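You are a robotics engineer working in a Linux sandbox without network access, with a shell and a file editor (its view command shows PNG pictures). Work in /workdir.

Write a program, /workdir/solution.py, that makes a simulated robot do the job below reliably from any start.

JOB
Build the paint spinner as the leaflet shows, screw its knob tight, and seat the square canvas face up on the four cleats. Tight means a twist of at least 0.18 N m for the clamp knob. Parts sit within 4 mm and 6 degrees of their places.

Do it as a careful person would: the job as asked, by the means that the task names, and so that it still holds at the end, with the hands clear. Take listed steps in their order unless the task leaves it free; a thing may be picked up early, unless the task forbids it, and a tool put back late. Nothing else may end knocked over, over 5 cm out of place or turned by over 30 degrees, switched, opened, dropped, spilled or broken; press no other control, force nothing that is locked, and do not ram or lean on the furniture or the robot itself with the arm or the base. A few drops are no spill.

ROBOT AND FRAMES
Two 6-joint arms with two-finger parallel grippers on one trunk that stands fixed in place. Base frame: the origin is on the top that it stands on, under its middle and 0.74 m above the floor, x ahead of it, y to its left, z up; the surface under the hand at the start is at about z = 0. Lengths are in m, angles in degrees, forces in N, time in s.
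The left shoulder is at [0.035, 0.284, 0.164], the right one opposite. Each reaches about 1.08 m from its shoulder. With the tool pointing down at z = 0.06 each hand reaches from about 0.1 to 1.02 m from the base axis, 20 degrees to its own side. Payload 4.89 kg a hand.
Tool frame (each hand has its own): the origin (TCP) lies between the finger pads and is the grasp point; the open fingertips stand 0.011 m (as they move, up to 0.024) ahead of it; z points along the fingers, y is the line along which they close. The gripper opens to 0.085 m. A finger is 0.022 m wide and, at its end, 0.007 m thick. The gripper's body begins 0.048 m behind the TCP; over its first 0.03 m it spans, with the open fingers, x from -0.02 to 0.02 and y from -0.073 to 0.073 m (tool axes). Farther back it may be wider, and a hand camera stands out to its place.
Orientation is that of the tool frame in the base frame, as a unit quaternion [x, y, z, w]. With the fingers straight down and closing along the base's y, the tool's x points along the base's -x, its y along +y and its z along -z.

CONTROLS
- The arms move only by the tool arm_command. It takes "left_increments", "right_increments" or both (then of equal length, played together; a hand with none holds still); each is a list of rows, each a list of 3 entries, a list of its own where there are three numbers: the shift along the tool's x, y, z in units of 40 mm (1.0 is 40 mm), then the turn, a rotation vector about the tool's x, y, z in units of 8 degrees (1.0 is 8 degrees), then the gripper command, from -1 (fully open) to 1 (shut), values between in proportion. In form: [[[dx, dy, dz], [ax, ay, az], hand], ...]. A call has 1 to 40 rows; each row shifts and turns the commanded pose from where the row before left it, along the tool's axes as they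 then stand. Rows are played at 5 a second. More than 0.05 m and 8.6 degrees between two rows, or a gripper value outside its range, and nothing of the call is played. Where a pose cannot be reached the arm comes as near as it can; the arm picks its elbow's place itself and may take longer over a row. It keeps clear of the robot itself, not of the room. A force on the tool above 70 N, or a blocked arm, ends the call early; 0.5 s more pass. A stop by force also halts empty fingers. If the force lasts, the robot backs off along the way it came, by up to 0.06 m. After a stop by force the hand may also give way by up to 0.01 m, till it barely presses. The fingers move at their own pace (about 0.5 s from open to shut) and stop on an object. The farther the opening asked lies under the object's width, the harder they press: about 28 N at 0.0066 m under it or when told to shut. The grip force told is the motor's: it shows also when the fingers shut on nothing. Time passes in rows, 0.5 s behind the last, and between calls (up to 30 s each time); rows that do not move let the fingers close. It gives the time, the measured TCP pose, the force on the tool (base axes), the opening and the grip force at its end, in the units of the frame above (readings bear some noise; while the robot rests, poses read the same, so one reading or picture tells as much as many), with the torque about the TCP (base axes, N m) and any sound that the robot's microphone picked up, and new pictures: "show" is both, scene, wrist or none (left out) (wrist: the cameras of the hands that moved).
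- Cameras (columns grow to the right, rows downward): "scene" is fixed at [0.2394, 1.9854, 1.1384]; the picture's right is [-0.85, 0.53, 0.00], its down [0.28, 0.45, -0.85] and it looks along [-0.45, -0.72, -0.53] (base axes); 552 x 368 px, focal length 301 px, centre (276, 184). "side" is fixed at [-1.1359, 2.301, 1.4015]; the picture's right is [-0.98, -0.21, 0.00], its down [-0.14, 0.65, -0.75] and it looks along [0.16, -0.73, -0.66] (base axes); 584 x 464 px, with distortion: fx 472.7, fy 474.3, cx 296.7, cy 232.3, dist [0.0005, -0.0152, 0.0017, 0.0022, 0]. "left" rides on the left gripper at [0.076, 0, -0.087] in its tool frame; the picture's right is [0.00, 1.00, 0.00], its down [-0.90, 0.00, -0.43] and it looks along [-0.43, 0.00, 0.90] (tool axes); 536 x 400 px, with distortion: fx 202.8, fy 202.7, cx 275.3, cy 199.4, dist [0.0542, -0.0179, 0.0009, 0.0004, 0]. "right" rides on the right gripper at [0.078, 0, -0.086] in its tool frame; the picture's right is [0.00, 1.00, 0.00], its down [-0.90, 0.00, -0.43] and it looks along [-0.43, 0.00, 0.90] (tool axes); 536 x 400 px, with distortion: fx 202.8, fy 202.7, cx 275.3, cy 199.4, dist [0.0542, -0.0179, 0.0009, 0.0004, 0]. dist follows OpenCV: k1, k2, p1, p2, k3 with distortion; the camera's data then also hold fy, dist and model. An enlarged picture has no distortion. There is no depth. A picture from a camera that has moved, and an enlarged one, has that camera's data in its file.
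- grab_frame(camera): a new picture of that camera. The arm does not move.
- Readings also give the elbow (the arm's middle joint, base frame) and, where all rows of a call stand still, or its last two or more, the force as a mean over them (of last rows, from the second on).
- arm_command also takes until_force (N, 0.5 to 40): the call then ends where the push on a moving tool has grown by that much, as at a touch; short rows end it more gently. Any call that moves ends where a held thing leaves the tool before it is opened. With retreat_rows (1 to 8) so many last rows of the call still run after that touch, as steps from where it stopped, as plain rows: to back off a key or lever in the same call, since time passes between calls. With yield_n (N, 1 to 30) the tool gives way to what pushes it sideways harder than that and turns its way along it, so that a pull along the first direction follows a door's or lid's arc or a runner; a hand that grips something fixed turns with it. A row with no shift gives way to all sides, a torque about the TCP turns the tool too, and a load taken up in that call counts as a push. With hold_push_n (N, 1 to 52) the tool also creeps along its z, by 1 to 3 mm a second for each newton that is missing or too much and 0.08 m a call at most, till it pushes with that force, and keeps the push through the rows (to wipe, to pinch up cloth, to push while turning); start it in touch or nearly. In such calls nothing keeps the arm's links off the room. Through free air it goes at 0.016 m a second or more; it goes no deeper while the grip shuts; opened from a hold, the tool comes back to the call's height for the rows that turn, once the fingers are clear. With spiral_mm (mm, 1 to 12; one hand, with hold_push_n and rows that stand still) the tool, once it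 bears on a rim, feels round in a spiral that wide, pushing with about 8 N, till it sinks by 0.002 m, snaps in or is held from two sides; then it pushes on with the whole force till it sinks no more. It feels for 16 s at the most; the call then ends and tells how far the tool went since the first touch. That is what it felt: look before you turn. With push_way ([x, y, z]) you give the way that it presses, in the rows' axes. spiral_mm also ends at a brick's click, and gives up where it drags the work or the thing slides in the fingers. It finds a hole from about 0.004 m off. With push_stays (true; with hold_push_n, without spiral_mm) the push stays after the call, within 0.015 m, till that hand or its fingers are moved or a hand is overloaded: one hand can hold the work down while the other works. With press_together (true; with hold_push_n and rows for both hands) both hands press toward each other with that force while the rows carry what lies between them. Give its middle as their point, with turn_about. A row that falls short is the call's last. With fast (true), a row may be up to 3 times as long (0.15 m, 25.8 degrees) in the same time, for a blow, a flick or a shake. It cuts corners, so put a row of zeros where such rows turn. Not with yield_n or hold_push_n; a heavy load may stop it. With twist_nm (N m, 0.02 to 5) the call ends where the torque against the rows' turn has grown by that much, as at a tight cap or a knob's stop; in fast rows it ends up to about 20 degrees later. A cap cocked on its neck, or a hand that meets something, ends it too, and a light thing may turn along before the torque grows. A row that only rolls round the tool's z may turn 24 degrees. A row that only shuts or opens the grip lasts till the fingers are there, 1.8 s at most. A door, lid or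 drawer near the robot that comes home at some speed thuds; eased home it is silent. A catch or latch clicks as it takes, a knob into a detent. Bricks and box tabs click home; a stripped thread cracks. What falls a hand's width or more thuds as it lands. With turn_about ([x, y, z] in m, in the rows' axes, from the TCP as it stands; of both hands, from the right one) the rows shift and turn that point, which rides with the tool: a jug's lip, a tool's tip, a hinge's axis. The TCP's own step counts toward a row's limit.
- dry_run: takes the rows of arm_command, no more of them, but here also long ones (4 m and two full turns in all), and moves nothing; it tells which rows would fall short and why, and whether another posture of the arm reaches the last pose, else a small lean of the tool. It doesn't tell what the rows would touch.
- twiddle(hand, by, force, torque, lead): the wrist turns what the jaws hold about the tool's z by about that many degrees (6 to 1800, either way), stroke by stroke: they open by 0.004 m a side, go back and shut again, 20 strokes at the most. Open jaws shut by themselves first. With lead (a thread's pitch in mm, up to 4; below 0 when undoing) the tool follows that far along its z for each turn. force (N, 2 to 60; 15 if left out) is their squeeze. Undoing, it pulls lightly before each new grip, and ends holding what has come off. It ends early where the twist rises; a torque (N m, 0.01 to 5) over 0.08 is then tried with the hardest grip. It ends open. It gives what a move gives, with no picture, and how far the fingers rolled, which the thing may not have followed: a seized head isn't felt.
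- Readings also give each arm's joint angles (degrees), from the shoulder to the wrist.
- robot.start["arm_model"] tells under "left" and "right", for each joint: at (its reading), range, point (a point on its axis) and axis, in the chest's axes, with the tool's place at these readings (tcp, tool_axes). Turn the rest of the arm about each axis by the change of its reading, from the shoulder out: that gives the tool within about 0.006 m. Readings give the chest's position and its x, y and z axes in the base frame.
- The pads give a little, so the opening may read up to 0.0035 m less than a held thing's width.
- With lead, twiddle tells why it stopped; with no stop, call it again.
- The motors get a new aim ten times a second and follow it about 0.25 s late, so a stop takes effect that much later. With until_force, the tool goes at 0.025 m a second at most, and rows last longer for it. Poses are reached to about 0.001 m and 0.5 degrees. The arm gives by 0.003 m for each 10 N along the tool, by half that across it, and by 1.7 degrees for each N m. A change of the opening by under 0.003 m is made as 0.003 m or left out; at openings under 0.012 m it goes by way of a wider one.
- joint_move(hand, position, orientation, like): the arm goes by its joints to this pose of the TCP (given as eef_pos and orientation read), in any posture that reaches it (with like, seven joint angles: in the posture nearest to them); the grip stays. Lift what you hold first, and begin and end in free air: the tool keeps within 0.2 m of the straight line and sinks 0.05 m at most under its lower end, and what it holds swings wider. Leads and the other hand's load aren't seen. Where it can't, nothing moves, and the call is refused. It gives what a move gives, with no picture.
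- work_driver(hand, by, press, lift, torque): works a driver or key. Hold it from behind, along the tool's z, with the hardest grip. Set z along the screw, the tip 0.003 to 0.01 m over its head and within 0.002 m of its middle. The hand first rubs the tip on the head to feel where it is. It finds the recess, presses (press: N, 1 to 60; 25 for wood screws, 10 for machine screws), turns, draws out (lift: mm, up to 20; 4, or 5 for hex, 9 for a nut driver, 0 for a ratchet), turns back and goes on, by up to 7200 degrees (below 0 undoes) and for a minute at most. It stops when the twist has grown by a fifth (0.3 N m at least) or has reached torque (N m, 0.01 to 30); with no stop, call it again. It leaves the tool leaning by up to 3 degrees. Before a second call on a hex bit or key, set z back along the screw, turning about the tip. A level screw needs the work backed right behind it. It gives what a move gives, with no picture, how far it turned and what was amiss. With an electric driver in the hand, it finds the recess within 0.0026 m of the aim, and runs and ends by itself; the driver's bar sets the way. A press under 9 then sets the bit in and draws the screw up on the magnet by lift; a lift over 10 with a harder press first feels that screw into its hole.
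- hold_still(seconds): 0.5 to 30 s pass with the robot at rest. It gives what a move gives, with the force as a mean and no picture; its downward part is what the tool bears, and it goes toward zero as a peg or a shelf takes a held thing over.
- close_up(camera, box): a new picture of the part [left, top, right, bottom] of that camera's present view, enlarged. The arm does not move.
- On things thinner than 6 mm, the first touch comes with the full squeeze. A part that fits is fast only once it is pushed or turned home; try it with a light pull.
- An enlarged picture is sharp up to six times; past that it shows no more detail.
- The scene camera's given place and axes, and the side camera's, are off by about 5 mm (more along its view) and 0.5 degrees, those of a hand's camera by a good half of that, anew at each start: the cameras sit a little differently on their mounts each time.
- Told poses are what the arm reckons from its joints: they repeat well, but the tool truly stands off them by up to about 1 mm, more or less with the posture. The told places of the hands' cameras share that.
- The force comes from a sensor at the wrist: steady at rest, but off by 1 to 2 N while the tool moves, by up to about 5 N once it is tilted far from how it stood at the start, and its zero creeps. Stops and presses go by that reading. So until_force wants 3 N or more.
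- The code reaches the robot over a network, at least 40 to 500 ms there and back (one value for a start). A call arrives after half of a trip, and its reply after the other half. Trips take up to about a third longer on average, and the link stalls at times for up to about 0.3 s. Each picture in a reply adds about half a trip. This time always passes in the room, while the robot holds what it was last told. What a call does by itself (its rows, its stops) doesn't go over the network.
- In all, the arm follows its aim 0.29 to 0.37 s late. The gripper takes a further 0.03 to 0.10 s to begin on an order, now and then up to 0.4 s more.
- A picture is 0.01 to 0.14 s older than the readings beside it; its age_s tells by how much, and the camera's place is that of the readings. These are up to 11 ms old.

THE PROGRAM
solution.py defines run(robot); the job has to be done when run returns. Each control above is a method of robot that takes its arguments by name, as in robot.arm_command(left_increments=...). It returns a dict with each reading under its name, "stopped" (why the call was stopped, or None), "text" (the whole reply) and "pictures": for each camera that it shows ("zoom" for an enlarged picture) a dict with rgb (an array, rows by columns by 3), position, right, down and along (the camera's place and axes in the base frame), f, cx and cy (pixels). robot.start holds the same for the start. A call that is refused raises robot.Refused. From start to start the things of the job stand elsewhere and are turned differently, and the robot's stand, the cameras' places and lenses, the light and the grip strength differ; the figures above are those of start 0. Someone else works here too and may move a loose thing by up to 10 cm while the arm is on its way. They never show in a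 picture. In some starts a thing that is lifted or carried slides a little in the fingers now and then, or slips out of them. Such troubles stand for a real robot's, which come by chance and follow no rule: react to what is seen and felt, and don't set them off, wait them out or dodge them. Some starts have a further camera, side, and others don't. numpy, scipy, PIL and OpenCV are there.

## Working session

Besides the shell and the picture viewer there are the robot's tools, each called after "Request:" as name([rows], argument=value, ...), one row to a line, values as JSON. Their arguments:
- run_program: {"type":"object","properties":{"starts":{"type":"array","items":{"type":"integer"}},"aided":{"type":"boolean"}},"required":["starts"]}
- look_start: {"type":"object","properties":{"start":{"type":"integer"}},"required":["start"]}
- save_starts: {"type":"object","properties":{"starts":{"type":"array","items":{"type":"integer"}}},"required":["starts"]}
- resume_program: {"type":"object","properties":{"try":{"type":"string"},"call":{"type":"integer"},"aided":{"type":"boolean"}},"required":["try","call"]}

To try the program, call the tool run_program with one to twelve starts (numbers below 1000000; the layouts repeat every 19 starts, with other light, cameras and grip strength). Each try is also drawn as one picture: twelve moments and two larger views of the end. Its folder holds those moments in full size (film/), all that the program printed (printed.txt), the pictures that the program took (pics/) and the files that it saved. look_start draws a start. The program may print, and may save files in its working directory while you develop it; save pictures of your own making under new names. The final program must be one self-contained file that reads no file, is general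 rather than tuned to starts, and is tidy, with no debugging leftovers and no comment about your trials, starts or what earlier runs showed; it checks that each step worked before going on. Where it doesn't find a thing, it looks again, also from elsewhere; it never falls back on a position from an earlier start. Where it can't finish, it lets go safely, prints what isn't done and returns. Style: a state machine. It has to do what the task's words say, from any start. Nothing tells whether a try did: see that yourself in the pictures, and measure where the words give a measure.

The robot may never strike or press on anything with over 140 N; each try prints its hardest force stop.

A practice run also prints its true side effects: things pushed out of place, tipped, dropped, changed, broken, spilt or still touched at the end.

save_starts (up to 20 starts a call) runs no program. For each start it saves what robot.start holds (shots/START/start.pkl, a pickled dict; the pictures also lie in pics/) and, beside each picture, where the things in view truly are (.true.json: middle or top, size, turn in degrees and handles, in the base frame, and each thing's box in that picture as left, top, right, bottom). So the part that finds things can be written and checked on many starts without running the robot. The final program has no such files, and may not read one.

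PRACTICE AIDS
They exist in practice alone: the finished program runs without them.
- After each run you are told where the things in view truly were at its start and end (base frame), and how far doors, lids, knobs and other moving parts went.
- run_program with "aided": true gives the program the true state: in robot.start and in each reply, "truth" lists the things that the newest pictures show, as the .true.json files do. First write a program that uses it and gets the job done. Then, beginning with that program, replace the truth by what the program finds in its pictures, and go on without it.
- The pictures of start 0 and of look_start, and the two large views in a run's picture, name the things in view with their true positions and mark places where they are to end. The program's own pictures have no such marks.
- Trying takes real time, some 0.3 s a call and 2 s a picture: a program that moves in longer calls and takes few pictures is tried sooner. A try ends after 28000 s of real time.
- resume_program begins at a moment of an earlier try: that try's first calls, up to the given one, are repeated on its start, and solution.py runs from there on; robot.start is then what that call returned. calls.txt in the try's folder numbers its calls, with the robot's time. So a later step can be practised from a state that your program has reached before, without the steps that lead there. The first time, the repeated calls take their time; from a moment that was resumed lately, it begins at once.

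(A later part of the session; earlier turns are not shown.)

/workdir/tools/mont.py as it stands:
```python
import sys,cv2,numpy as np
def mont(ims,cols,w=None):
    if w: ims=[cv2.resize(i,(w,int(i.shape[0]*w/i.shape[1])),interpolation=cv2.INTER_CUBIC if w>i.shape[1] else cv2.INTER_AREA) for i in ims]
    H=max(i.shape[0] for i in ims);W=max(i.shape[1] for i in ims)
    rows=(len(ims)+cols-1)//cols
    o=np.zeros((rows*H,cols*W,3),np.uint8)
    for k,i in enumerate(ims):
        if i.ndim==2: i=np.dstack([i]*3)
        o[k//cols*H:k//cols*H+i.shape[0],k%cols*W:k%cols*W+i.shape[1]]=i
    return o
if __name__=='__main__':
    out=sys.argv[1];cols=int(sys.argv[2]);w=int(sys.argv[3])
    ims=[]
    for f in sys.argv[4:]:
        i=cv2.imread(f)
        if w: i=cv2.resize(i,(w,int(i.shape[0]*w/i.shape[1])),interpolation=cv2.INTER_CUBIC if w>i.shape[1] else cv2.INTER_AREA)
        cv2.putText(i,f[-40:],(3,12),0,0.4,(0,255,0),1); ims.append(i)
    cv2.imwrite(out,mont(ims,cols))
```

```bash
cd /workdir && cat src/d_shapes.py src/e_fit.py; cat dev/show.py dev/t_seated.py; ls -d runs/*/views.pkl | wc -l; ls runs/*/views.pkl | cut -d/ -f2 | cut -c1-3 | uniq -c
```

```text
# ------------------------------------------------------------------------------------------ shapes

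class Solid:
    """A convex body, given by its corners."""

    def __init__(self, corners):
        hull = ConvexHull(corners)
        self.corners, self.triangles = hull.points[hull.vertices], hull.points[hull.simplices]
        self.planes = hull.equations[np.unique(hull.equations.round(4), axis=0, return_index=True)[1]]
        self.middle = (self.corners.min(0) + self.corners.max(0)) / 2
        self.radius = np.linalg.norm(self.corners - self.middle, axis=1).max()

    def distance(self, points):
        """A lower bound of each point's distance; it is negative inside."""
        return (points @ self.planes[:, :3].T + self.planes[:, 3]).max(1)

    def hides(self, points, eye, grown):
        """Which points the body, grown all round by so much, hides from the eye."""
        here = points @ self.planes[:, :3].T + self.planes[:, 3] - grown
        slope = self.planes[:, :3] @ eye + self.planes[:, 3] - grown - here
        crossing = -here / np.where(np.abs(slope) < 1e-12, 1e-12, slope)
        enters = np.where(slope <= -1e-12, crossing, 0).max(1, initial=0)
        return enters < np.where(slope > -1e-12, crossing, 1).min(1, initial=1)

    def edges(self):
        touches = np.abs(self.corners @ self.planes[:, :3].T + self.planes[:, 3]) < 1e-6
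        return [(self.corners[a], self.corners[b]) for a, b in itertools.combinations(range(len(touches)), 2)
                if (touches[a] & touches[b]).sum() >= 2]

    def skin(self, spacing):
        """Points all over the surface."""
        points = [self.corners]
        for a, b, c in self.triangles:
            n = int(np.ceil(max(norm(b - a), norm(c - a), norm(c - b)) / spacing * 1.3))
            i, j = np.nonzero(np.add.outer(np.arange(n + 1), np.arange(n + 1)) <= n)
            points.append(a + np.outer(i / n, b - a) + np.outer(j / n, c - a))
        points = np.vstack(points)
        return points[np.unique(np.round(points / (0.7 * spacing)), axis=0, return_index=True)[1]]


def block(xs, ys, zs):
    """A box between the given bounds, in millimetres like the solids below."""
    return Solid(np.array(list(itertools.product(xs, ys, zs))) * MM)


def prism(outline, ends, axis=2):
    return Solid(np.array([np.insert(np.array(corner, float), axis, end) for corner in outline for end in ends]) * MM)


def lathe(profile, at=(0, 0), sides=24):
    """A turned body; the profile lists (radius, height)."""
    rim = np.array([heading(a) for a in np.arange(sides) * 360 / sides])
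    return Solid(np.vstack([rim * r + (*at, z) for r, z in profile]) * MM)


class Shape:
    """A rigid thing as convex solids, with the edges that show in pictures.

    `turned` are profiles about its z axis, `blocks` solids with sharp edges, `bulk` solids whose
    edges do not show; `rings` (x, radius, z) and `lines` are further edges, all in millimetres.
    Of a `rounded` shape only the silhouette shows.
    """

    def __init__(self, name, colour=None, turned=(), blocks=(), bulk=(), rings=(), lines=(), symmetry=0,
                 rounded=False):
        self.name, self.colour, self.symmetry, self.rounded = name, colour, symmetry, rounded
        self.solids = [lathe(profile) for profile in turned] + list(blocks) + list(bulk)
        self.corners = np.vstack([solid.corners for solid in self.solids])
        self.middle = (self.corners.min(0) + self.corners.max(0)) / 2
        self.height = self.corners[:, 2].max()
        self.radius = np.linalg.norm(self.corners - self.middle, axis=1).max()
        spacing = np.clip(self.radius / 14, 1.5 * MM, 4 * MM)
        points, tangents, flanks = [np.empty((0, 3))], [np.empty((0, 3))], [np.empty((0, 3))]
        for x, r, z in np.array(list(rings) + [(0, *p) for profile in turned for p in profile]).reshape(-1, 3) * MM:
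            count = max(16, int(2 * np.pi * r / spacing))
            rim = np.array([heading(a) for a in np.arange(count) * 360 / count])
            points.append(rim * r + (x, 0, z))
            tangents.append(np.cross(UP, rim))
        for a, b in [edge for solid in blocks for edge in solid.edges()] + list(np.array(lines) * MM):
            points.append(self._spread(a, b, spacing))
            tangents.append(np.tile(unit(b - a), (len(points[-1]), 1)))
        for profile in turned:
            for a, b in zip(np.array(profile[:-1]) * MM, np.array(profile[1:]) * MM):
                along = self._spread(a, b, spacing)
                flanks.append(np.c_[along, np.full(len(along), (b[0] - a[0]) / (b[1] - a[1]))])
        self.points, self.tangents, self.flanks = np.vstack(points), np.vstack(tangents), np.vstack(flanks)

    @staticmethod
    def _spread(a, b, spacing):
        count = int(round(norm(b - a) / spacing))
        return a + np.outer((np.arange(count) + 0.5) / max(count, 1), b - a)

    def skin(self):
        return np.vstack([solid.skin(0.012 if self.radius > 0.06 else 0.008) for solid in self.solids])

    def outline(self, eye):
        """The points of its edges that show from this eye, and the edges' directions, in its frame."""
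        r, z, slope = self.flanks.T
        cosine = (r + slope * (eye[2] - z)) / max(norm(eye[:2]), 1e-6)
        r, z, slope, cosine = (np.tile(v[np.abs(cosine) < 0.95], 2) for v in (r, z, slope, cosine))
        angle = np.arctan2(eye[1], eye[0]) + np.arccos(cosine) * np.repeat((-1, 1), len(r) // 2)
        rim = np.c_[np.cos(angle), np.sin(angle), 0 * angle]
        points = np.vstack([self.points, rim * r[:, None] + np.outer(z, UP)])
        tangents = np.vstack([self.tangents, unit(rim * slope[:, None] + UP)])
        shows = ~self.hides(points + 4 * MM * self.rounded * unit(points - eye), eye, -0.06 * MM)
        return points[shows], tangents[shows]

    def hides(self, points, eye, grown):
        hidden, rays = np.zeros(len(points), bool), unit(points - eye)
        for solid in self.solids:
            to = solid.middle - eye
            near = ~hidden & (to @ to - (rays @ to) ** 2 < (solid.radius + 2 * abs(grown)) ** 2)
            if near.any():
                hidden[near] = solid.hides(points[near], eye, grown)
        return hidden

    def distance(self, points):
        return np.min([solid.distance(points) for solid in self.solids], axis=0)


ARM_HOLES = (48, 69, 90, 111)       # mm from the middle of an arm; the cleats go into the second
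HOLE_RINGS = ((5.6, 12), (4.25, 10.7), (4.25, 0))
THREAD_PITCH = 1.25                 # mm


def arm_shape(name, colour, notch_up):
    low, high = (0, 6) if notch_up else (6, 12)
    face = 12 if notch_up else 0
    sides = [((-122, 12 - face), (122, 12 - face)), ((-11.5, 6), (11.5, 6))]
    sides += [((s * x, z), (s * x2, z2)) for s in (-1, 1)
              for x, z, x2, z2 in ((11.5, face, 122, face), (122, 0, 122, 12), (11.5, 6, 11.5, face))]
    lines = [((x, y, z), (x2, y, z2)) for y in (-11, 11) for (x, z), (x2, z2) in sides]
    lines += [((s * x, -11, z), (s * x, 11, z)) for s in (-1, 1) for x, z in ((122, 0), (122, 12), (11.5, face))]
    return Shape(name, colour, symmetry=180, lines=lines,
                 bulk=[block((-122, -11.5), (-11, 11), (0, 12)), block((11.5, 122), (-11, 11), (0, 12)),
                       block((-12, 12), (-11, 11), (low, high))],
                 rings=[(s * x, r, z) for s in (-1, 1) for x in ARM_HOLES for r, z in HOLE_RINGS]
                 + [(0, 4.4, high), (0, 5.7, low)])


FOOT = Shape("foot", "blue", turned=[[(67.5, 0), (67.5, 7), (30, 19)], [(17, 19), (17, 24)],
                                     [(6, 24), (6, 54.5), (4.5, 56)]])
SPINDLE_TIP = Shape("spindle", turned=[[(6, 54.5), (4.5, 56)]])
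BEARING = Shape("bearing", "grey", turned=[[(15.9, 0), (15.9, 10)]],
                rings=[(0, 7.2, 0), (0, 15.9, 3.4), (0, 15.9, 6.6), (0, 7.2, 10)])
LUG = np.array([(x, y, z) for near, z in ((11.5, 32), (11.5, 39.7), (13.3, 42.5))
                for x, y in ((near, near), (near, 26.1), (26.1, near))]) * MM
HUB = Shape("hub", "teal", symmetry=90, rings=[(0, 7.5, 0)],
            turned=[[(14.8, 0), (14.8, 25.5)], [(29, 25.5), (29, 32)], [(4, 32), (4, 58.5), (3.1, 59.5)]],
            blocks=[Solid(LUG * (a, b, 1)) for a in (-1, 1) for b in (-1, 1)])
LOWER_ARM = arm_shape("lower arm", "white", notch_up=True)
UPPER_ARM = arm_shape("upper arm", "yellow", notch_up=False)
HOLE = Shape("hole", bulk=[block((-6, 6), (-6, 6), (10, 10.6))], rings=[(0, r, z) for r, z in HOLE_RINGS[:2]])
WASHER = Shape("washer", "brass", turned=[[(15, 0), (15.5, 0.5), (15.5, 3.5), (15, 4)]],
               rings=[(0, 5.5, 0), (0, 5.5, 4)])
KNOB = Shape("knob", "black", turned=[[(9, 0), (9, 4.6)], [(17.6, 4.6), (17.3, 16)]], rings=[(0, 5.2, 0), (0, 4.3, 16)])
CLEAT = Shape("cleat", "red", turned=[[(2.6, 0), (3.95, 1.4), (3.95, 10.9)], [(9.35, 10.9), (9.35, 34.4)],
                                      [(13.6, 34.4), (13.4, 37.6)], [(5, 37.6), (5, 45.1), (2, 48)]])
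CANVAS = Shape("canvas", "white", symmetry=90, rounded=True, blocks=[block((-75.3, 75.3), (-75.3, 75.3), (0, 17))],
               lines=4 * [((x, y, 0), (x, y, 17)) for x in (-75.3, 75.3) for y in (-75.3, 75.3)])   # to weigh more
BACKS = {CANVAS: Shape("inner rim of the frame", blocks=[block((-58.5, 58.5), (-58.5, 58.5), (0, 0.2))]),
         KNOB: Shape("boss", turned=[[(9, 0), (9, 4.6)]])}

BOARD_SIZE = np.array([330, 820, 9]) * MM
WASHER_STAND = np.array([-110, -180, 17]) * MM
RACK = pose(np.array([93.5, -250, 85]) * MM, turn((0, 0, -90)) @ turn((90, 0, 0)))   # the canvas in the board's rack
BUSHES = Shape("bushes", bulk=[lathe([(12.5, 9), (12.5, 21)], (-30, y), 8) for y in (-170, -225, -280, -335)])
PEGS = Shape("pegs and rack", bulk=BUSHES.solids + [block((x, x + 8), (-300, -200), (9, 34)) for x in (67.5, 94.5)]
             + [lathe([(6, 9), (6, 34)], (-100, 290), 8), lathe([(11, 9), (11, 17), (3, 28)], (-110, -180), 8)])
BOARD = Shape("board", blocks=[block((-165, 165), (-410, 410), (0, 9))], bulk=PEGS.solids)
LEAFLETS = Shape("leaflets", bulk=[prism([(168, 0), (168, 8), (345, 270), (385, 270), (385, 0)], (-275, 760), axis=1)])
ROOM = Shape("room", bulk=[block((-450, 400), (-800, 900), (-500, 0)), block((375, 900), (-1500, 1500), (0, 1500)),
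                           block((-1200, 900), (-1300, -745), (0, 1500))])
MAST = Shape("camera mast", bulk=[lathe([(48, 0), (48, 45), (35, 95)], sides=12),
                                  block((-75, 88), (-32, 32), (90, 135)),
                                  prism([(-22, 100), (28, 100), (-90, 950), (-150, 950)], (-24, 24), axis=1)])


@functools.cache
def finger_shape(opening):
    """The fingers and the palm in the tool frame, opened to so many whole millimetres."""
    half, tip = opening / 2, fingertip_reach(opening * MM) / MM
    knuckle = np.interp(opening, (0, 45, 85), (62, 68, 69)), np.interp(opening, (0, 45, 85), (-69, -80, -93))
    pad = [(half, tip), (half + 7.5, tip), (half + 7.5, tip - 38), (half, tip - 38)]
    joint = [(half + y, tip - z) for y, z in ((2, 20), (9, 20), (31, 46), (31, 56), (2, 52))]
    link = [(half + 2, tip - 39), (half + 13, tip - 39), (half + 14, tip - 48), (19, -82), (6, -76)]
    lever = [(half + 19, tip - 50), (half + 31, tip - 50), knuckle, (30, -92), (30, -76)]
    fingers = [prism([(side * y, z) for y, z in outline], (-x, x), axis=0)
               for side in (-1, 1) for outline, x in ((pad, 11), (joint, 13.5), (link, 19.5), (lever, 14))]
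    return Shape("fingers", bulk=fingers + [block((-35, 35), (-39, 39), (-105, -68))])


WRIST = Shape("wrist and camera", bulk=[
    lathe([(40, -160), (40, -95)], sides=12), block((-57, -36), (-18, 18), (-124, -75)),
    prism([(62, -92), (88, -78), (102, -104), (38, -134), (38, -116)], (-15, 15), axis=1)])


class Thing:
    """A shape at a pose; the pose is None while it is not known."""

    def __init__(self, shape, place=None):
        self.shape, self.name, self.pose = shape, shape.name, place

    @property
    def middle(self):
        return apply(self.pose, self.shape.middle)

    @property
    def corners(self):
        return apply(self.pose, self.shape.corners)

    def hides(self, points, eye, grown=0.7 * MM):
        back = inverse(self.pose)
        return self.shape.hides(apply(back, points), apply(back, eye), grown)

    def distance(self, points):
        return self.shape.distance(apply(inverse(self.pose), points))


class Group:
    """Things that keep their places to each other, to be fitted as one shape."""

    def __init__(self, things):
        self.things, self.middle = things, things[0].middle

    def outline(self, eye):
        pieces = []
        for thing in self.things:
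            points, tangents = thing.shape.outline(apply(inverse(thing.pose), eye))
            piece = np.c_[apply(thing.pose, points), tangents @ thing.pose[:3, :3].T]
            for other in self.things:
                if other is not thing:
                    piece = piece[~other.hides(piece[:, :3], eye, -0.06 * MM)]
            pieces.append(piece)
        return np.hsplit(np.vstack(pieces), 2)


def turned_over(shape, place):
    """The pose in which the shape's body takes up the same room, the other way round."""
    return place @ pose((shape.height + BACKS[KNOB].height * (shape is KNOB)) * UP, turn((0, 180, 0)))


def most_like(shape, place, model):
    """Of the poses in which a shape looks just as at `place`, the one turned most like `model`."""
    if shape in (BEARING, WASHER) and angle_between(place[:3, 2], model[:3, 2]) > 135:
        place = turned_over(shape, place)
    relative = place[:3, :3].T @ model[:3, :3]
    spin = np.degrees(np.arctan2(relative[1, 0] - relative[0, 1], relative[0, 0] + relative[1, 1]))
    return place @ upright((0, 0, 0), spin - wrap(spin, shape.symmetry) if shape.symmetry else spin)


def fingers_at(tool, opening):
    return Thing(finger_shape(int(np.clip(round(opening / MM), 0, 85))), tool)


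# ---------------------------------------------------------------------------- fitting shapes to views

def sample(image, pixels):
    grid = np.ascontiguousarray(pixels, np.float32)
    return cv2.remap(image, grid, None, cv2.INTER_LINEAR, borderMode=cv2.BORDER_CONSTANT)


def showing(view, shape, place, screens=()):
    """The edge points of a shape that show in a view, their pixels, and the edges' normals there."""
    points, tangents = shape.outline(apply(inverse(place), view.eye))
    points, tangents = apply(place, points), tangents @ place[:3, :3].T
    pixels = view.project(points)
    keep = view.inside(pixels)
    for screen in (view.fingers, *screens):
        keep[keep] = ~screen.hides(points[keep], view.eye)
    along = unit(view.project(points[keep] + 1e-4 * tangents[keep]) - pixels[keep])
    return points[keep], pixels[keep], along[:, ::-1] * (1, -1)


def nearest_edges(view, pixels, normals, reach):
    """How far along each normal the likeliest edge lies, in pixels, and how sure it is (0 to 1)."""
    blur = max(1.0, reach / 5)
    offsets = np.linspace(-reach - 1, reach + 1, 2 * int(reach / blur * 1.3 + 2) + 1)
    across, down = (sample(slope, pixels[:, None] + offsets[:, None] * normals[:, None]) for slope in view.slopes(blur))
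    nx, ny = normals[:, :1, None], normals[:, 1:, None]
    step, skew = np.linalg.norm(across * nx + down * ny, axis=2), np.linalg.norm(down * nx - across * ny, axis=2)
    before, here, after = step[:, :-2], step[:, 1:-1], step[:, 2:]
    strength = np.maximum(here - 1.5 * skew[:, 1:-1] - 0.6, 0) * (here > before) * (here >= after)
    sureness = strength / (strength + 1.5)
    best = np.arange(len(pixels)), np.argmax(sureness * np.exp(-(offsets[1:-1] / reach) ** 2), axis=1)
    between = (after - before)[best] / np.maximum(2 * (2 * here - before - after)[best], 1e-6)
    return offsets[1:-1][best[1]] + np.clip(between, -0.5, 0.5) * (offsets[1] - offsets[0]), sureness[best]


def edge_planes(view, shape, place, screens, reach):
    """Edge points, the planes through the eye in which they are seen to lie, and the sureness."""
    points, pixels, normals = showing(view, shape, place, screens)
    if len(points) < 4:
        return np.empty((0, 3)), np.empty((0, 4)), np.empty(0)
    offsets, sureness = nearest_edges(view, pixels, normals, max(2.5, reach / view.pixel_size(points.mean(0))))
    level = ((pixels - view.centre) * normals).sum(1) + offsets
    planes = unit(np.c_[normals, -level / view.focal]) @ view.pose[:3, :3].T
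    return points, np.c_[planes, -planes @ view.eye], sureness


class Fit:
    """Where a shape fits the edges in some views, and the `share` of its edges that lie on theirs.

    `leeway` tells how far it may plausibly be from the guess: three shifts and three turns, along
    and about the columns of `axes`.
    """

    def __init__(self, views, shape, guess, leeway, screens=(), reach=1.5 * MM, axes=np.eye(3)):
        self.pose = guess
        pivot = apply(guess, shape.middle)
        scale = np.kron(np.eye(2), axes) * np.r_[leeway[:3], np.radians(leeway[3:])]
        finest = max(0.45 * MM, 2 * min(view.pixel_size(pivot) for view in views))
        change = np.zeros(6)
        for span in (*np.geomspace(max(reach, finest), finest, 4 + int(reach / (1.5 * MM))), finest):
            found = [edge_planes(view, shape, self.pose, screens, span) for view in views]
            points, planes, sureness = (np.concatenate(column) for column in zip(*found))
            points = apply(inverse(self.pose), points)
            for _ in range(4):
                placed = apply(self.pose, points)
                misses = (placed * planes[:, :3]).sum(1) + planes[:, 3]
                weights = sureness / (1 + (3 * misses / span) ** 2) * 400 / finest ** 2 / max(len(points), 100)
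                slopes = np.c_[planes[:, :3], np.cross(placed - apply(self.pose, shape.middle), planes[:, :3])] @ scale
                gradient = slopes.T @ (weights * misses) + change
                change -= np.linalg.solve(slopes.T * weights @ slopes + np.eye(6), gradient)
                shift, spin = np.split(scale @ change, 2)
                self.pose = pose(pivot + shift, turn(np.degrees(spin))) @ shifted(guess, -pivot)
        self.count = len(points)
        self.share = float(np.sum(np.minimum(3 * sureness, 1) * np.exp(-(misses / finest) ** 2)) / max(len(points), 30))


def search(view, shape, guesses, reach, screens=(), keep=1, level=True):
    """Shifts each guess by up to `reach` to where its edges run like the picture's; gives the best."""
    middle = apply(guesses[0], shape.middle)
    cell = max(1.0, max(0.6 * MM, reach / 25) / view.pixel_size(middle))
    steps = int(np.ceil(reach / view.pixel_size(middle) / cell))
    runs = cv2.resize(edge_directions(*view.slopes(0.6 * cell)), None, None, 1 / cell, 1 / cell, cv2.INTER_AREA)
    runs = np.pad(runs.transpose(2, 0, 1), ((0, 0), (steps, steps + 2), (steps, steps + 2)))
    windows = np.lib.stride_tricks.sliding_window_view(runs, (2 * steps + 1,) * 2, axis=(1, 2))
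    results = []
    for guess in guesses:
        _, pixels, normals = showing(view, shape, guess, screens)
        column, row = ((pixels + 0.5) / cell).astype(int).T
        nx, ny = np.float32(normals.T)
        score = np.tensordot(np.array([nx ** 2 - ny ** 2, 2 * nx * ny]), windows[:, row, column]) / max(len(nx), 30)
        offset = (np.array(np.unravel_index(score.argmax(), score.shape))[::-1] - steps) * cell
        middle = apply(guess, shape.middle)
        if level:
            shift = view.on_level(view.project(middle) + offset, middle[2]) - middle
        else:
            shift = view.pose[:3, :2] @ offset * view.pixel_size(middle)
        results.append((score.max(), shifted(guess, shift)))
    return [place for _, place in sorted(results, key=lambda result: -result[0])[:keep]]


def silhouette(view, thing):
    mask = np.zeros(view.rgb.shape[:2], np.uint8)
    for solid in thing.shape.solids:
        pixels = np.clip(view.project(apply(thing.pose, solid.corners)), -5000, 5000)
        cv2.fillConvexPoly(mask, cv2.convexHull(np.int32(pixels.round())), 1)
    return mask


def merit(view, shape, fit, screens=()):
    """How well a fit is borne out (0 to 1): by its edges, its colour, and how much of it shows."""
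    area = silhouette(view, Thing(shape, fit.pose))
    for screen in (view.fingers, *screens):
        area[silhouette(view, screen) > 0] = 0
    coloured = (area & view.mask(shape.colour)).sum() / max(area.sum(), 1)
    shown = fit.count / max(len(shape.outline(apply(inverse(fit.pose), view.eye))[0]), 1)
    return fit.share * min(1.0, coloured / 0.55) * min(1.0, shown / 0.6)
"""python3 dev/show.py RUN kinds|v1,v2 [cols width] -> /tmp/m.png with fitted outlines"""
import sys; sys.path.insert(0,'/workdir/dev')
from data import *
def events(run):
    f=open(os.path.join(run,'events.pkl'),'rb'); out=[]
    while True:
        try: out.append(pickle.load(f))
        except Exception: return out
def scene_of(S,sn):
    sc=S.Scene()
    if sn['board'] is not None: sc.board.pose=sc.leaflets.pose=sn['board']; sc.room.pose=S.upright(sn['board'][:3,3])
    for p,T in zip(sc.parts,sn['poses']): p.pose=T
    sc.seats={sc.parts[k]:s for k,s in sn['seats'].items()}; sc.spinner=sn['spinner']
    return sc
def rundir(r): return glob.glob('/workdir/runs/%03d_start%s'%(int(r.split('_')[0]),r.split('_')[1]))[0]
if __name__=='__main__':
    S=source(); ims=[]; cols,w=4,400
    for a in sys.argv[1:]:
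        if ':' not in a: cols,w=map(int,a.split('x')); continue
        run,sel=a.split(':'); sel=sel.split(','); R=load_views(rundir(run))
        for e in events(rundir(run)):
            if 'v0' not in e or e['kind']=='sweep' and 'sweep' not in sel and not any(x.isdigit() for x in sel): continue
            for i in range(e['v0'],e['v1']) or [e['v1']-1]:
                if e['kind'] in sel or str(i) in sel:
                    v=make_view(S,R[i]); im=bgr(v); sc=scene_of(S,e['after']); s0=scene_of(S,e['before'])
                    P=[sc.parts.index(p) for p in sc.seats] if e['kind']=='locate' else [e['part']] if e['part'] is not None else []
                    for k in P:
                        if sc.parts[k].pose is not None: draw_outline(S,im,v,sc.parts[k].shape,sc.parts[k].pose)
                        elif s0.parts[k].pose is not None: draw_outline(S,im,v,sc.parts[k].shape,s0.parts[k].pose,(255,0,255))
                    ims.append(label(im,'%s v%d %s %.2f'%(run,i,e['kind'],e['share'])))
    cv2.imwrite('/tmp/m.png',mont(ims,cols,w))
"""python3 dev/t_seated.py 0|1 RUN...: replays the recorded seat checks and lists those whose outcome changes"""
import sys,types; sys.path.insert(0,'/workdir/dev')
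from show import *
S=source(); cv2.setNumThreads(1); n=0; low=[]; high=[]
for run in sorted(sum((glob.glob('/workdir/runs/%s_*'%r) for r in sys.argv[2:]),[]))[int(sys.argv[1])::2]:
    R=load_views(run)
    for e in [e for e in events(run) if e['kind']=='is_seated'][:34]:
        v=make_view(S,R[e['v0']]); sc=scene_of(S,e['before']); part=sc.parts[e['part']]; mid=np.array(v.rgb.shape[1::-1])/2
        steps=[s for s in S.LEAFLET if s.shape is part.shape and (part is not sc.knob or (s is S.TIGHTENING)==(part in sc.seats))]
        st=min(steps,key=lambda s:S.norm(v.project(S.apply(sc.spinner@s.seat,part.shape.middle))-mid))
        arm=types.SimpleNamespace(camera=types.SimpleNamespace(look_at=lambda *a:v)); r=S.Lookout.is_seated(types.SimpleNamespace(scene=sc),arm,part,st.seat); n+=1
        if bool(r)!=bool(e['result']) or (part.pose is None)!=(e['after']['poses'][e['part']] is None): print(run[-11:],e['v0'],part.name,e['result'],'->',r,part.pose is not None)
print(n,'checks')
148
      1 012
     10 013
      9 014
      1 015
      1 016
      1 017
      2 018
      1 019
      1 020
      1 021
      1 022
      1 023
      1 024
      1 025
      1 026
      8 027
      1 028
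      2 029
      1 030
      1 031
      1 032
      1 033
      1 034
      1 035
      6 036
      1 037
      1 038
      1 039
      7 040
      1 041
      8 042
      1 043
      1 044
      1 045
      1 046
      9 054
      1 062
      1 064
     12 069
     12 070
      9 071
      1 072
      1 073
      1 074
      1 075
      1 076
      1 077
      1 081
     10 082
      1 083
      1 084
      1 085
      4 090
      1 092
```

```bash
cd /workdir && export OMP_NUM_THREADS=1 OPENBLAS_NUM_THREADS=1 && python3 dev/show.py 92_114:20,21,22,25,27,28 82_96:is_seated 4x400 && grep -h "is_seated.*bearing" runs/*/log.txt | awk '{print $4,$5}' | sort | uniq -c | awk '{printf "%s×%s %s; ", $1,$2,$3} END {print ""}'; for p in hub lower upper washer knob cleat canvas; do echo "== $p"; grep -h "is_seated.* \(True\|False\) $p" runs/0[4-9]*/log.txt | awk '{print $4,$5}' | sort | uniq -c | awk '{printf "%s×%s%s ", $1,$2,substr($3,1,1)} END {print ""}'; done
```

```text
== hub
1×0.43F 1×0.44T 1×0.54T 1×0.68T 1×0.70T 2×0.71T 4×0.73T 2×0.74T 10×0.75T 12×0.76T 16×0.77T 15×0.78T 8×0.79T 3×0.80T 5×0.81T 1×0.82T 1×0.83T 
== lower
1×0.07F 2×0.09F 3×0.10F 1×0.12F 1×0.13F 1×0.30F 2×0.68T 3×0.70T 4×0.71T 2×0.72T 5×0.73T 7×0.74T 3×0.75T 7×0.76T 11×0.77T 7×0.78T 12×0.79T 3×0.80T 1×0.81T 4×0.83T 2×0.84T 3×0.85T 4×0.86T 1×0.87T 1×0.88T 
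== upper
1×0.05F 1×0.06F 2×0.07F 1×0.09F 1×0.11F 1×0.12F 1×0.15F 1×0.63T 1×0.64T 2×0.65T 2×0.67T 1×0.68T 3×0.69T 5×0.70T 3×0.72T 5×0.73T 2×0.74T 3×0.75T 8×0.76T 3×0.77T 5×0.78T 8×0.79T 11×0.80T 8×0.81T 3×0.82T 2×0.83T 2×0.84T 2×0.85T 1×0.86T 1×0.88T 
== washer
2×0.11F 1×0.17F 2×0.73T 1×0.74T 1×0.75T 2×0.76T 1×0.77T 5×0.78T 8×0.79T 13×0.80T 11×0.81T 13×0.82T 5×0.83T 7×0.84T 7×0.85T 1×0.86T 1×0.87T 2×0.88T 1×0.89T 
== knob
2×0.70T 2×0.72T 3×0.73T 5×0.74T 7×0.75T 6×0.76T 13×0.77T 26×0.78T 19×0.79T 13×0.80T 24×0.81T 16×0.82T 6×0.83T 7×0.84T 8×0.85T 1×0.86T 2×0.87T 
== cleat
7×0.00F 1×0.03F 7×0.04F 12×0.05F 17×0.06F 14×0.07F 10×0.08F 16×0.09F 17×0.10F 7×0.11F 11×0.12F 10×0.13F 8×0.14F 16×0.15F 8×0.16F 5×0.17F 4×0.18F 2×0.19F 1×0.21F 1×0.22F 1×0.36F 1×0.67T 1×0.70T 5×0.72T 4×0.73T 7×0.74T 16×0.75T 16×0.76T 32×0.77T 36×0.78T 66×0.79T 68×0.80T 91×0.81T 87×0.82T 98×0.83T 78×0.84T 77×0.85T 61×0.86T 46×0.87T 20×0.88T 15×0.89T 7×0.90T 4×0.91T 6×0.92T 1×0.93T 4×0.94T 2×0.95T 1×0.96T 1×0.97T 
== canvas
4×0.05F 1×0.06F 1×0.07F 3×0.09F 2×0.10F 2×0.11F 1×0.12F 3×0.13F 2×0.14F 2×0.15F 2×0.16F 2×0.17F 3×0.19F 1×0.20F 3×0.21F 6×0.22F 2×0.23F 2×0.24F 2×0.25F 4×0.26F 1×0.27F 2×0.28F 1×0.30F 1×0.31F 1×0.45F 1×0.47F 1×0.54F 1×0.55F 1×0.57F 1×0.58F 1×0.76T 1×0.78T 1×0.80T 2×0.81T 4×0.82T 5×0.83T 6×0.84T 9×0.85T 13×0.86T 7×0.87T 13×0.88T 18×0.89T 16×0.90T 11×0.91T 10×0.92T 14×0.93T 5×0.94T 9×0.95T 1×0.96T Traceback (most recent call last):
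  File "/workdir/dev/show.py", line 20, in <module>
    run,sel=a.split(':'); sel=sel.split(','); R=load_views(rundir(run))
                                                ~~~~~~~~~~^^^^^^^^^^^^^
  File "/workdir/dev/data.py", line 6, in load_views
    f=open(os.path.join(run,'views.pkl'),'rb'); out=[]
FileNotFoundError: [Errno 2] No such file or directory: '/workdir/runs/082_start96/views.pkl'
```

View /tmp/m.png

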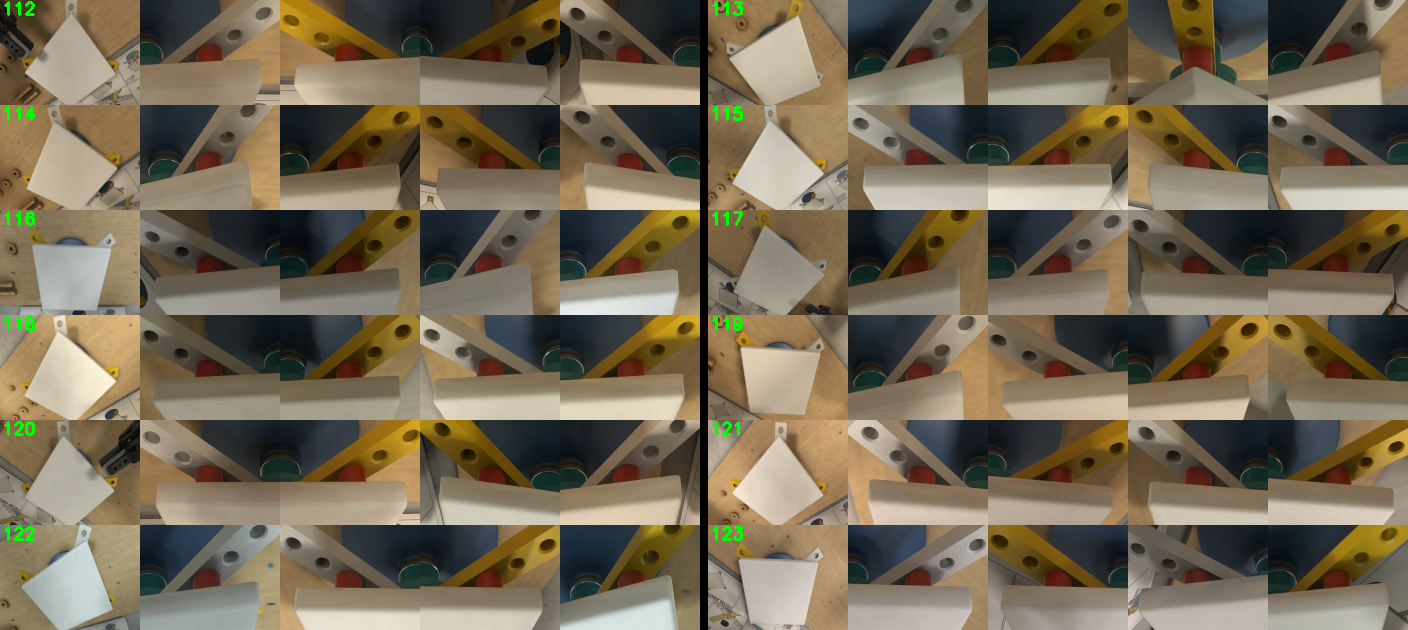

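```bash
cd /workdir && export OMP_NUM_THREADS=1 OPENBLAS_NUM_THREADS=1 && ls runs/08[2-5]*/views.pkl runs/090*/views.pkl | tr '\n' ' '; python3 dev/show.py 92_114:20,21,22,25,27,28 4x400; grep -H "is_seated.*bearing" runs/*/log.txt | awk '{print $5,$6}' | sort | uniq -c | awk '{printf "%s×%s %s; ", $1,$2,$3} END {print ""}'; grep -H "is_seated.*bearing" runs/*/log.txt | awk '$5<0.7' | cut -c1-150;  grep -H "is_seated.*hub" runs/*/log.txt | awk '$5<0.66' | cut -c1-150; cat dev/data.py
```

```text
runs/082_start88/views.pkl runs/082_start89/views.pkl runs/082_start91/views.pkl runs/082_start92/views.pkl runs/082_start93/views.pkl runs/082_start94/views.pkl runs/082_start95/views.pkl runs/082_start97/views.pkl runs/082_start98/views.pkl runs/082_start99/views.pkl runs/083_start97/views.pkl runs/084_start90/views.pkl runs/085_start90/views.pkl runs/090_start1/views.pkl runs/090_start12/views.pkl runs/090_start2/views.pkl runs/090_start6/views.pkl 1×0.33 False; 1×0.36 False; 1×0.46 True; 1×0.72 True; 1×0.74 True; 1×0.79 True; 4×0.81 True; 3×0.82 True; 3×0.83 True; 3×0.84 True; 5×0.85 True; 8×0.86 True; 13×0.87 True; 5×0.88 True; 8×0.89 True; 12×0.90 True; 8×0.91 True; 17×0.92 True; 9×0.93 True; 1×0.94 True; 1×0.95 True; 
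runs/054_start36/log.txt:    is_seated v23 sh 0.36 False bearing None 
runs/071_start70/log.txt:    is_seated v32 sh 0.33 False bearing None 
runs/092_start114/log.txt:    is_seated v22 sh 0.46 True bearing [402.  -51.7  39.3] t0 y-0 
runs/029_start9/log.txt:    is_seated v42 sh 0.06 False hub None 
runs/036_start6/log.txt:    is_seated v31 sh 0.07 False hub None 
runs/070_start55/log.txt:    is_seated v33 sh 0.43 False hub None 
runs/070_start55/log.txt:    is_seated v35 sh 0.54 True hub [437.4 -59.8  72.6] t0 y141 
runs/082_start93/log.txt:    is_seated v34 sh 0.44 True hub [438.2 -60.5  71.6] t0 y139 
"""offline access to recorded runs"""
import pickle, glob, os, sys, types
import numpy as np, cv2
np.set_printoptions(precision=4,suppress=True,linewidth=200)
def load_views(run):
    f=open(os.path.join(run,'views.pkl'),'rb'); out=[]
    while True:
        try: out.append(pickle.load(f))
        except Exception: return out
def survey_run(s): return glob.glob(f'/workdir/runs/01[34]_start{s}')[0]
def all_truth(views):
    T={}
    for v in views:
        for t in v['truth'] or []: T[(t['name'],tuple(np.round(np.array(t['centre'])/0.004)))]=t
    return list(T.values())
def source(pat='/workdir/src/*.py'):
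    m=types.ModuleType('sol'); sys.modules['sol']=m
    for f in sorted(glob.glob(pat)): exec(compile(open(f).read(),f,'exec'),m.__dict__)
    return m
class Cam:
    def __init__(s,mount,corr): s.mount=mount; s.correction=corr; s.gains=np.ones(3)
def make_view(S,v,cam=None):
    p=dict(v['pic']); p['rgb']=cv2.imdecode(p['rgb'],1)
    w=S.View(cam or Cam(v['mount'],v['corr']),p,v['width']); w.rec=v
    return w
sys.path.insert(0,'/workdir/tools')
from mont import mont
def draw_solids(S,im,view,shape,T,col=(0,255,0),k=1):
    for so in shape.solids:
        P=S.apply(T,so.skin(0.02)); P=P[S.apply(S.inverse(view.pose),P)[:,2]>0.01]
        if len(P)>2: cv2.polylines(im,[cv2.convexHull(((view.project(P)+.5)*k*16-8).astype(np.int32))],True,col,1,cv2.LINE_AA,4)
def draw_outline(S,im,view,shape,T,col=(0,255,0),k=1):
    P,_=shape.outline(S.apply(S.inverse(T),view.eye))
    for p in (view.project(S.apply(T,P))+.5)*k-.5:
        if abs(p).max()<5000: cv2.circle(im,(int(p[0]*16),int(p[1]*16)),14,col,-1,cv2.LINE_AA,4)
def bgr(view,k=1): return cv2.resize(view.rgb[...,::-1].copy(),None,fx=k,fy=k,interpolation=cv2.INTER_CUBIC)
def label(im,t,sc=0.6): cv2.putText(im,str(t),(4,int(28*sc)),0,sc,(0,0,0),3); cv2.putText(im,str(t),(4,int(28*sc)),0,sc,(0,255,0),1); return im
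def ring_peaks(S,items,rs,zs,n=8,x0=0):
    """items: (view, pose, screens); strongest (r,z) rings in mm"""
    from scipy.ndimage import maximum_filter
    A=np.linspace(0,2*np.pi,90,endpoint=False); rim=np.c_[np.cos(A),np.sin(A),0*A]; tan=np.cross([0,0,1],rim)
    H=np.zeros((len(zs),len(rs))); N=H+1e-6
    for v,T in items:
        ax,ay=v.slopes(1.4)
        for i,z in enumerate(zs):
            P=S.apply(T,(rs[:,None,None]*rim+[x0,0,z])*1e-3); p=v.project(P); t=S.unit(v.project(P+1e-4*tan@T[:3,:3].T)-p)
            gx,gy=S.sample(ax,p),S.sample(ay,p)
            a=((gx*t[...,1:]-gy*t[...,:1])**2).sum(2); b=((gx*t[...,:1]+gy*t[...,1:])**2).sum(2)
            H[i]+=(a**.25-b**.25).sum(1); N[i]+=v.inside(p).sum(1)
    H/=N; I=np.argwhere(H==maximum_filter(H,(9,7))); I=sorted(I,key=lambda k:-H[tuple(k)])[:n]
    return [(round(float(rs[j]),2),round(float(zs[i]),2),round(float(H[i,j]),2)) for i,j in I]
def true_things(S,T):
    SH={'spinner foot':S.FOOT,'thrust bearing':S.BEARING,'spinner hub':S.HUB,'brass washer':S.WASHER,'clamp knob':S.KNOB,'canvas cleat':S.CLEAT,'lower arm':S.LOWER_ARM,'upper arm':S.UPPER_ARM,'square canvas':S.CANVAS}
    out=[]
    for t in T:
        if t['name'] in SH:
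            sh=SH[t['name']]; Q=S.turn((0,0,t['yaw']))
            if sh is S.CANVAS and t['tilt']>80: Q=S.turn((0,0,t['yaw']+90))@S.turn((0,-90,0))
            th=S.Thing(sh,S.pose(t['centre']-Q@sh.middle,Q)); th.truth=t; out.append(th)
    return out
```

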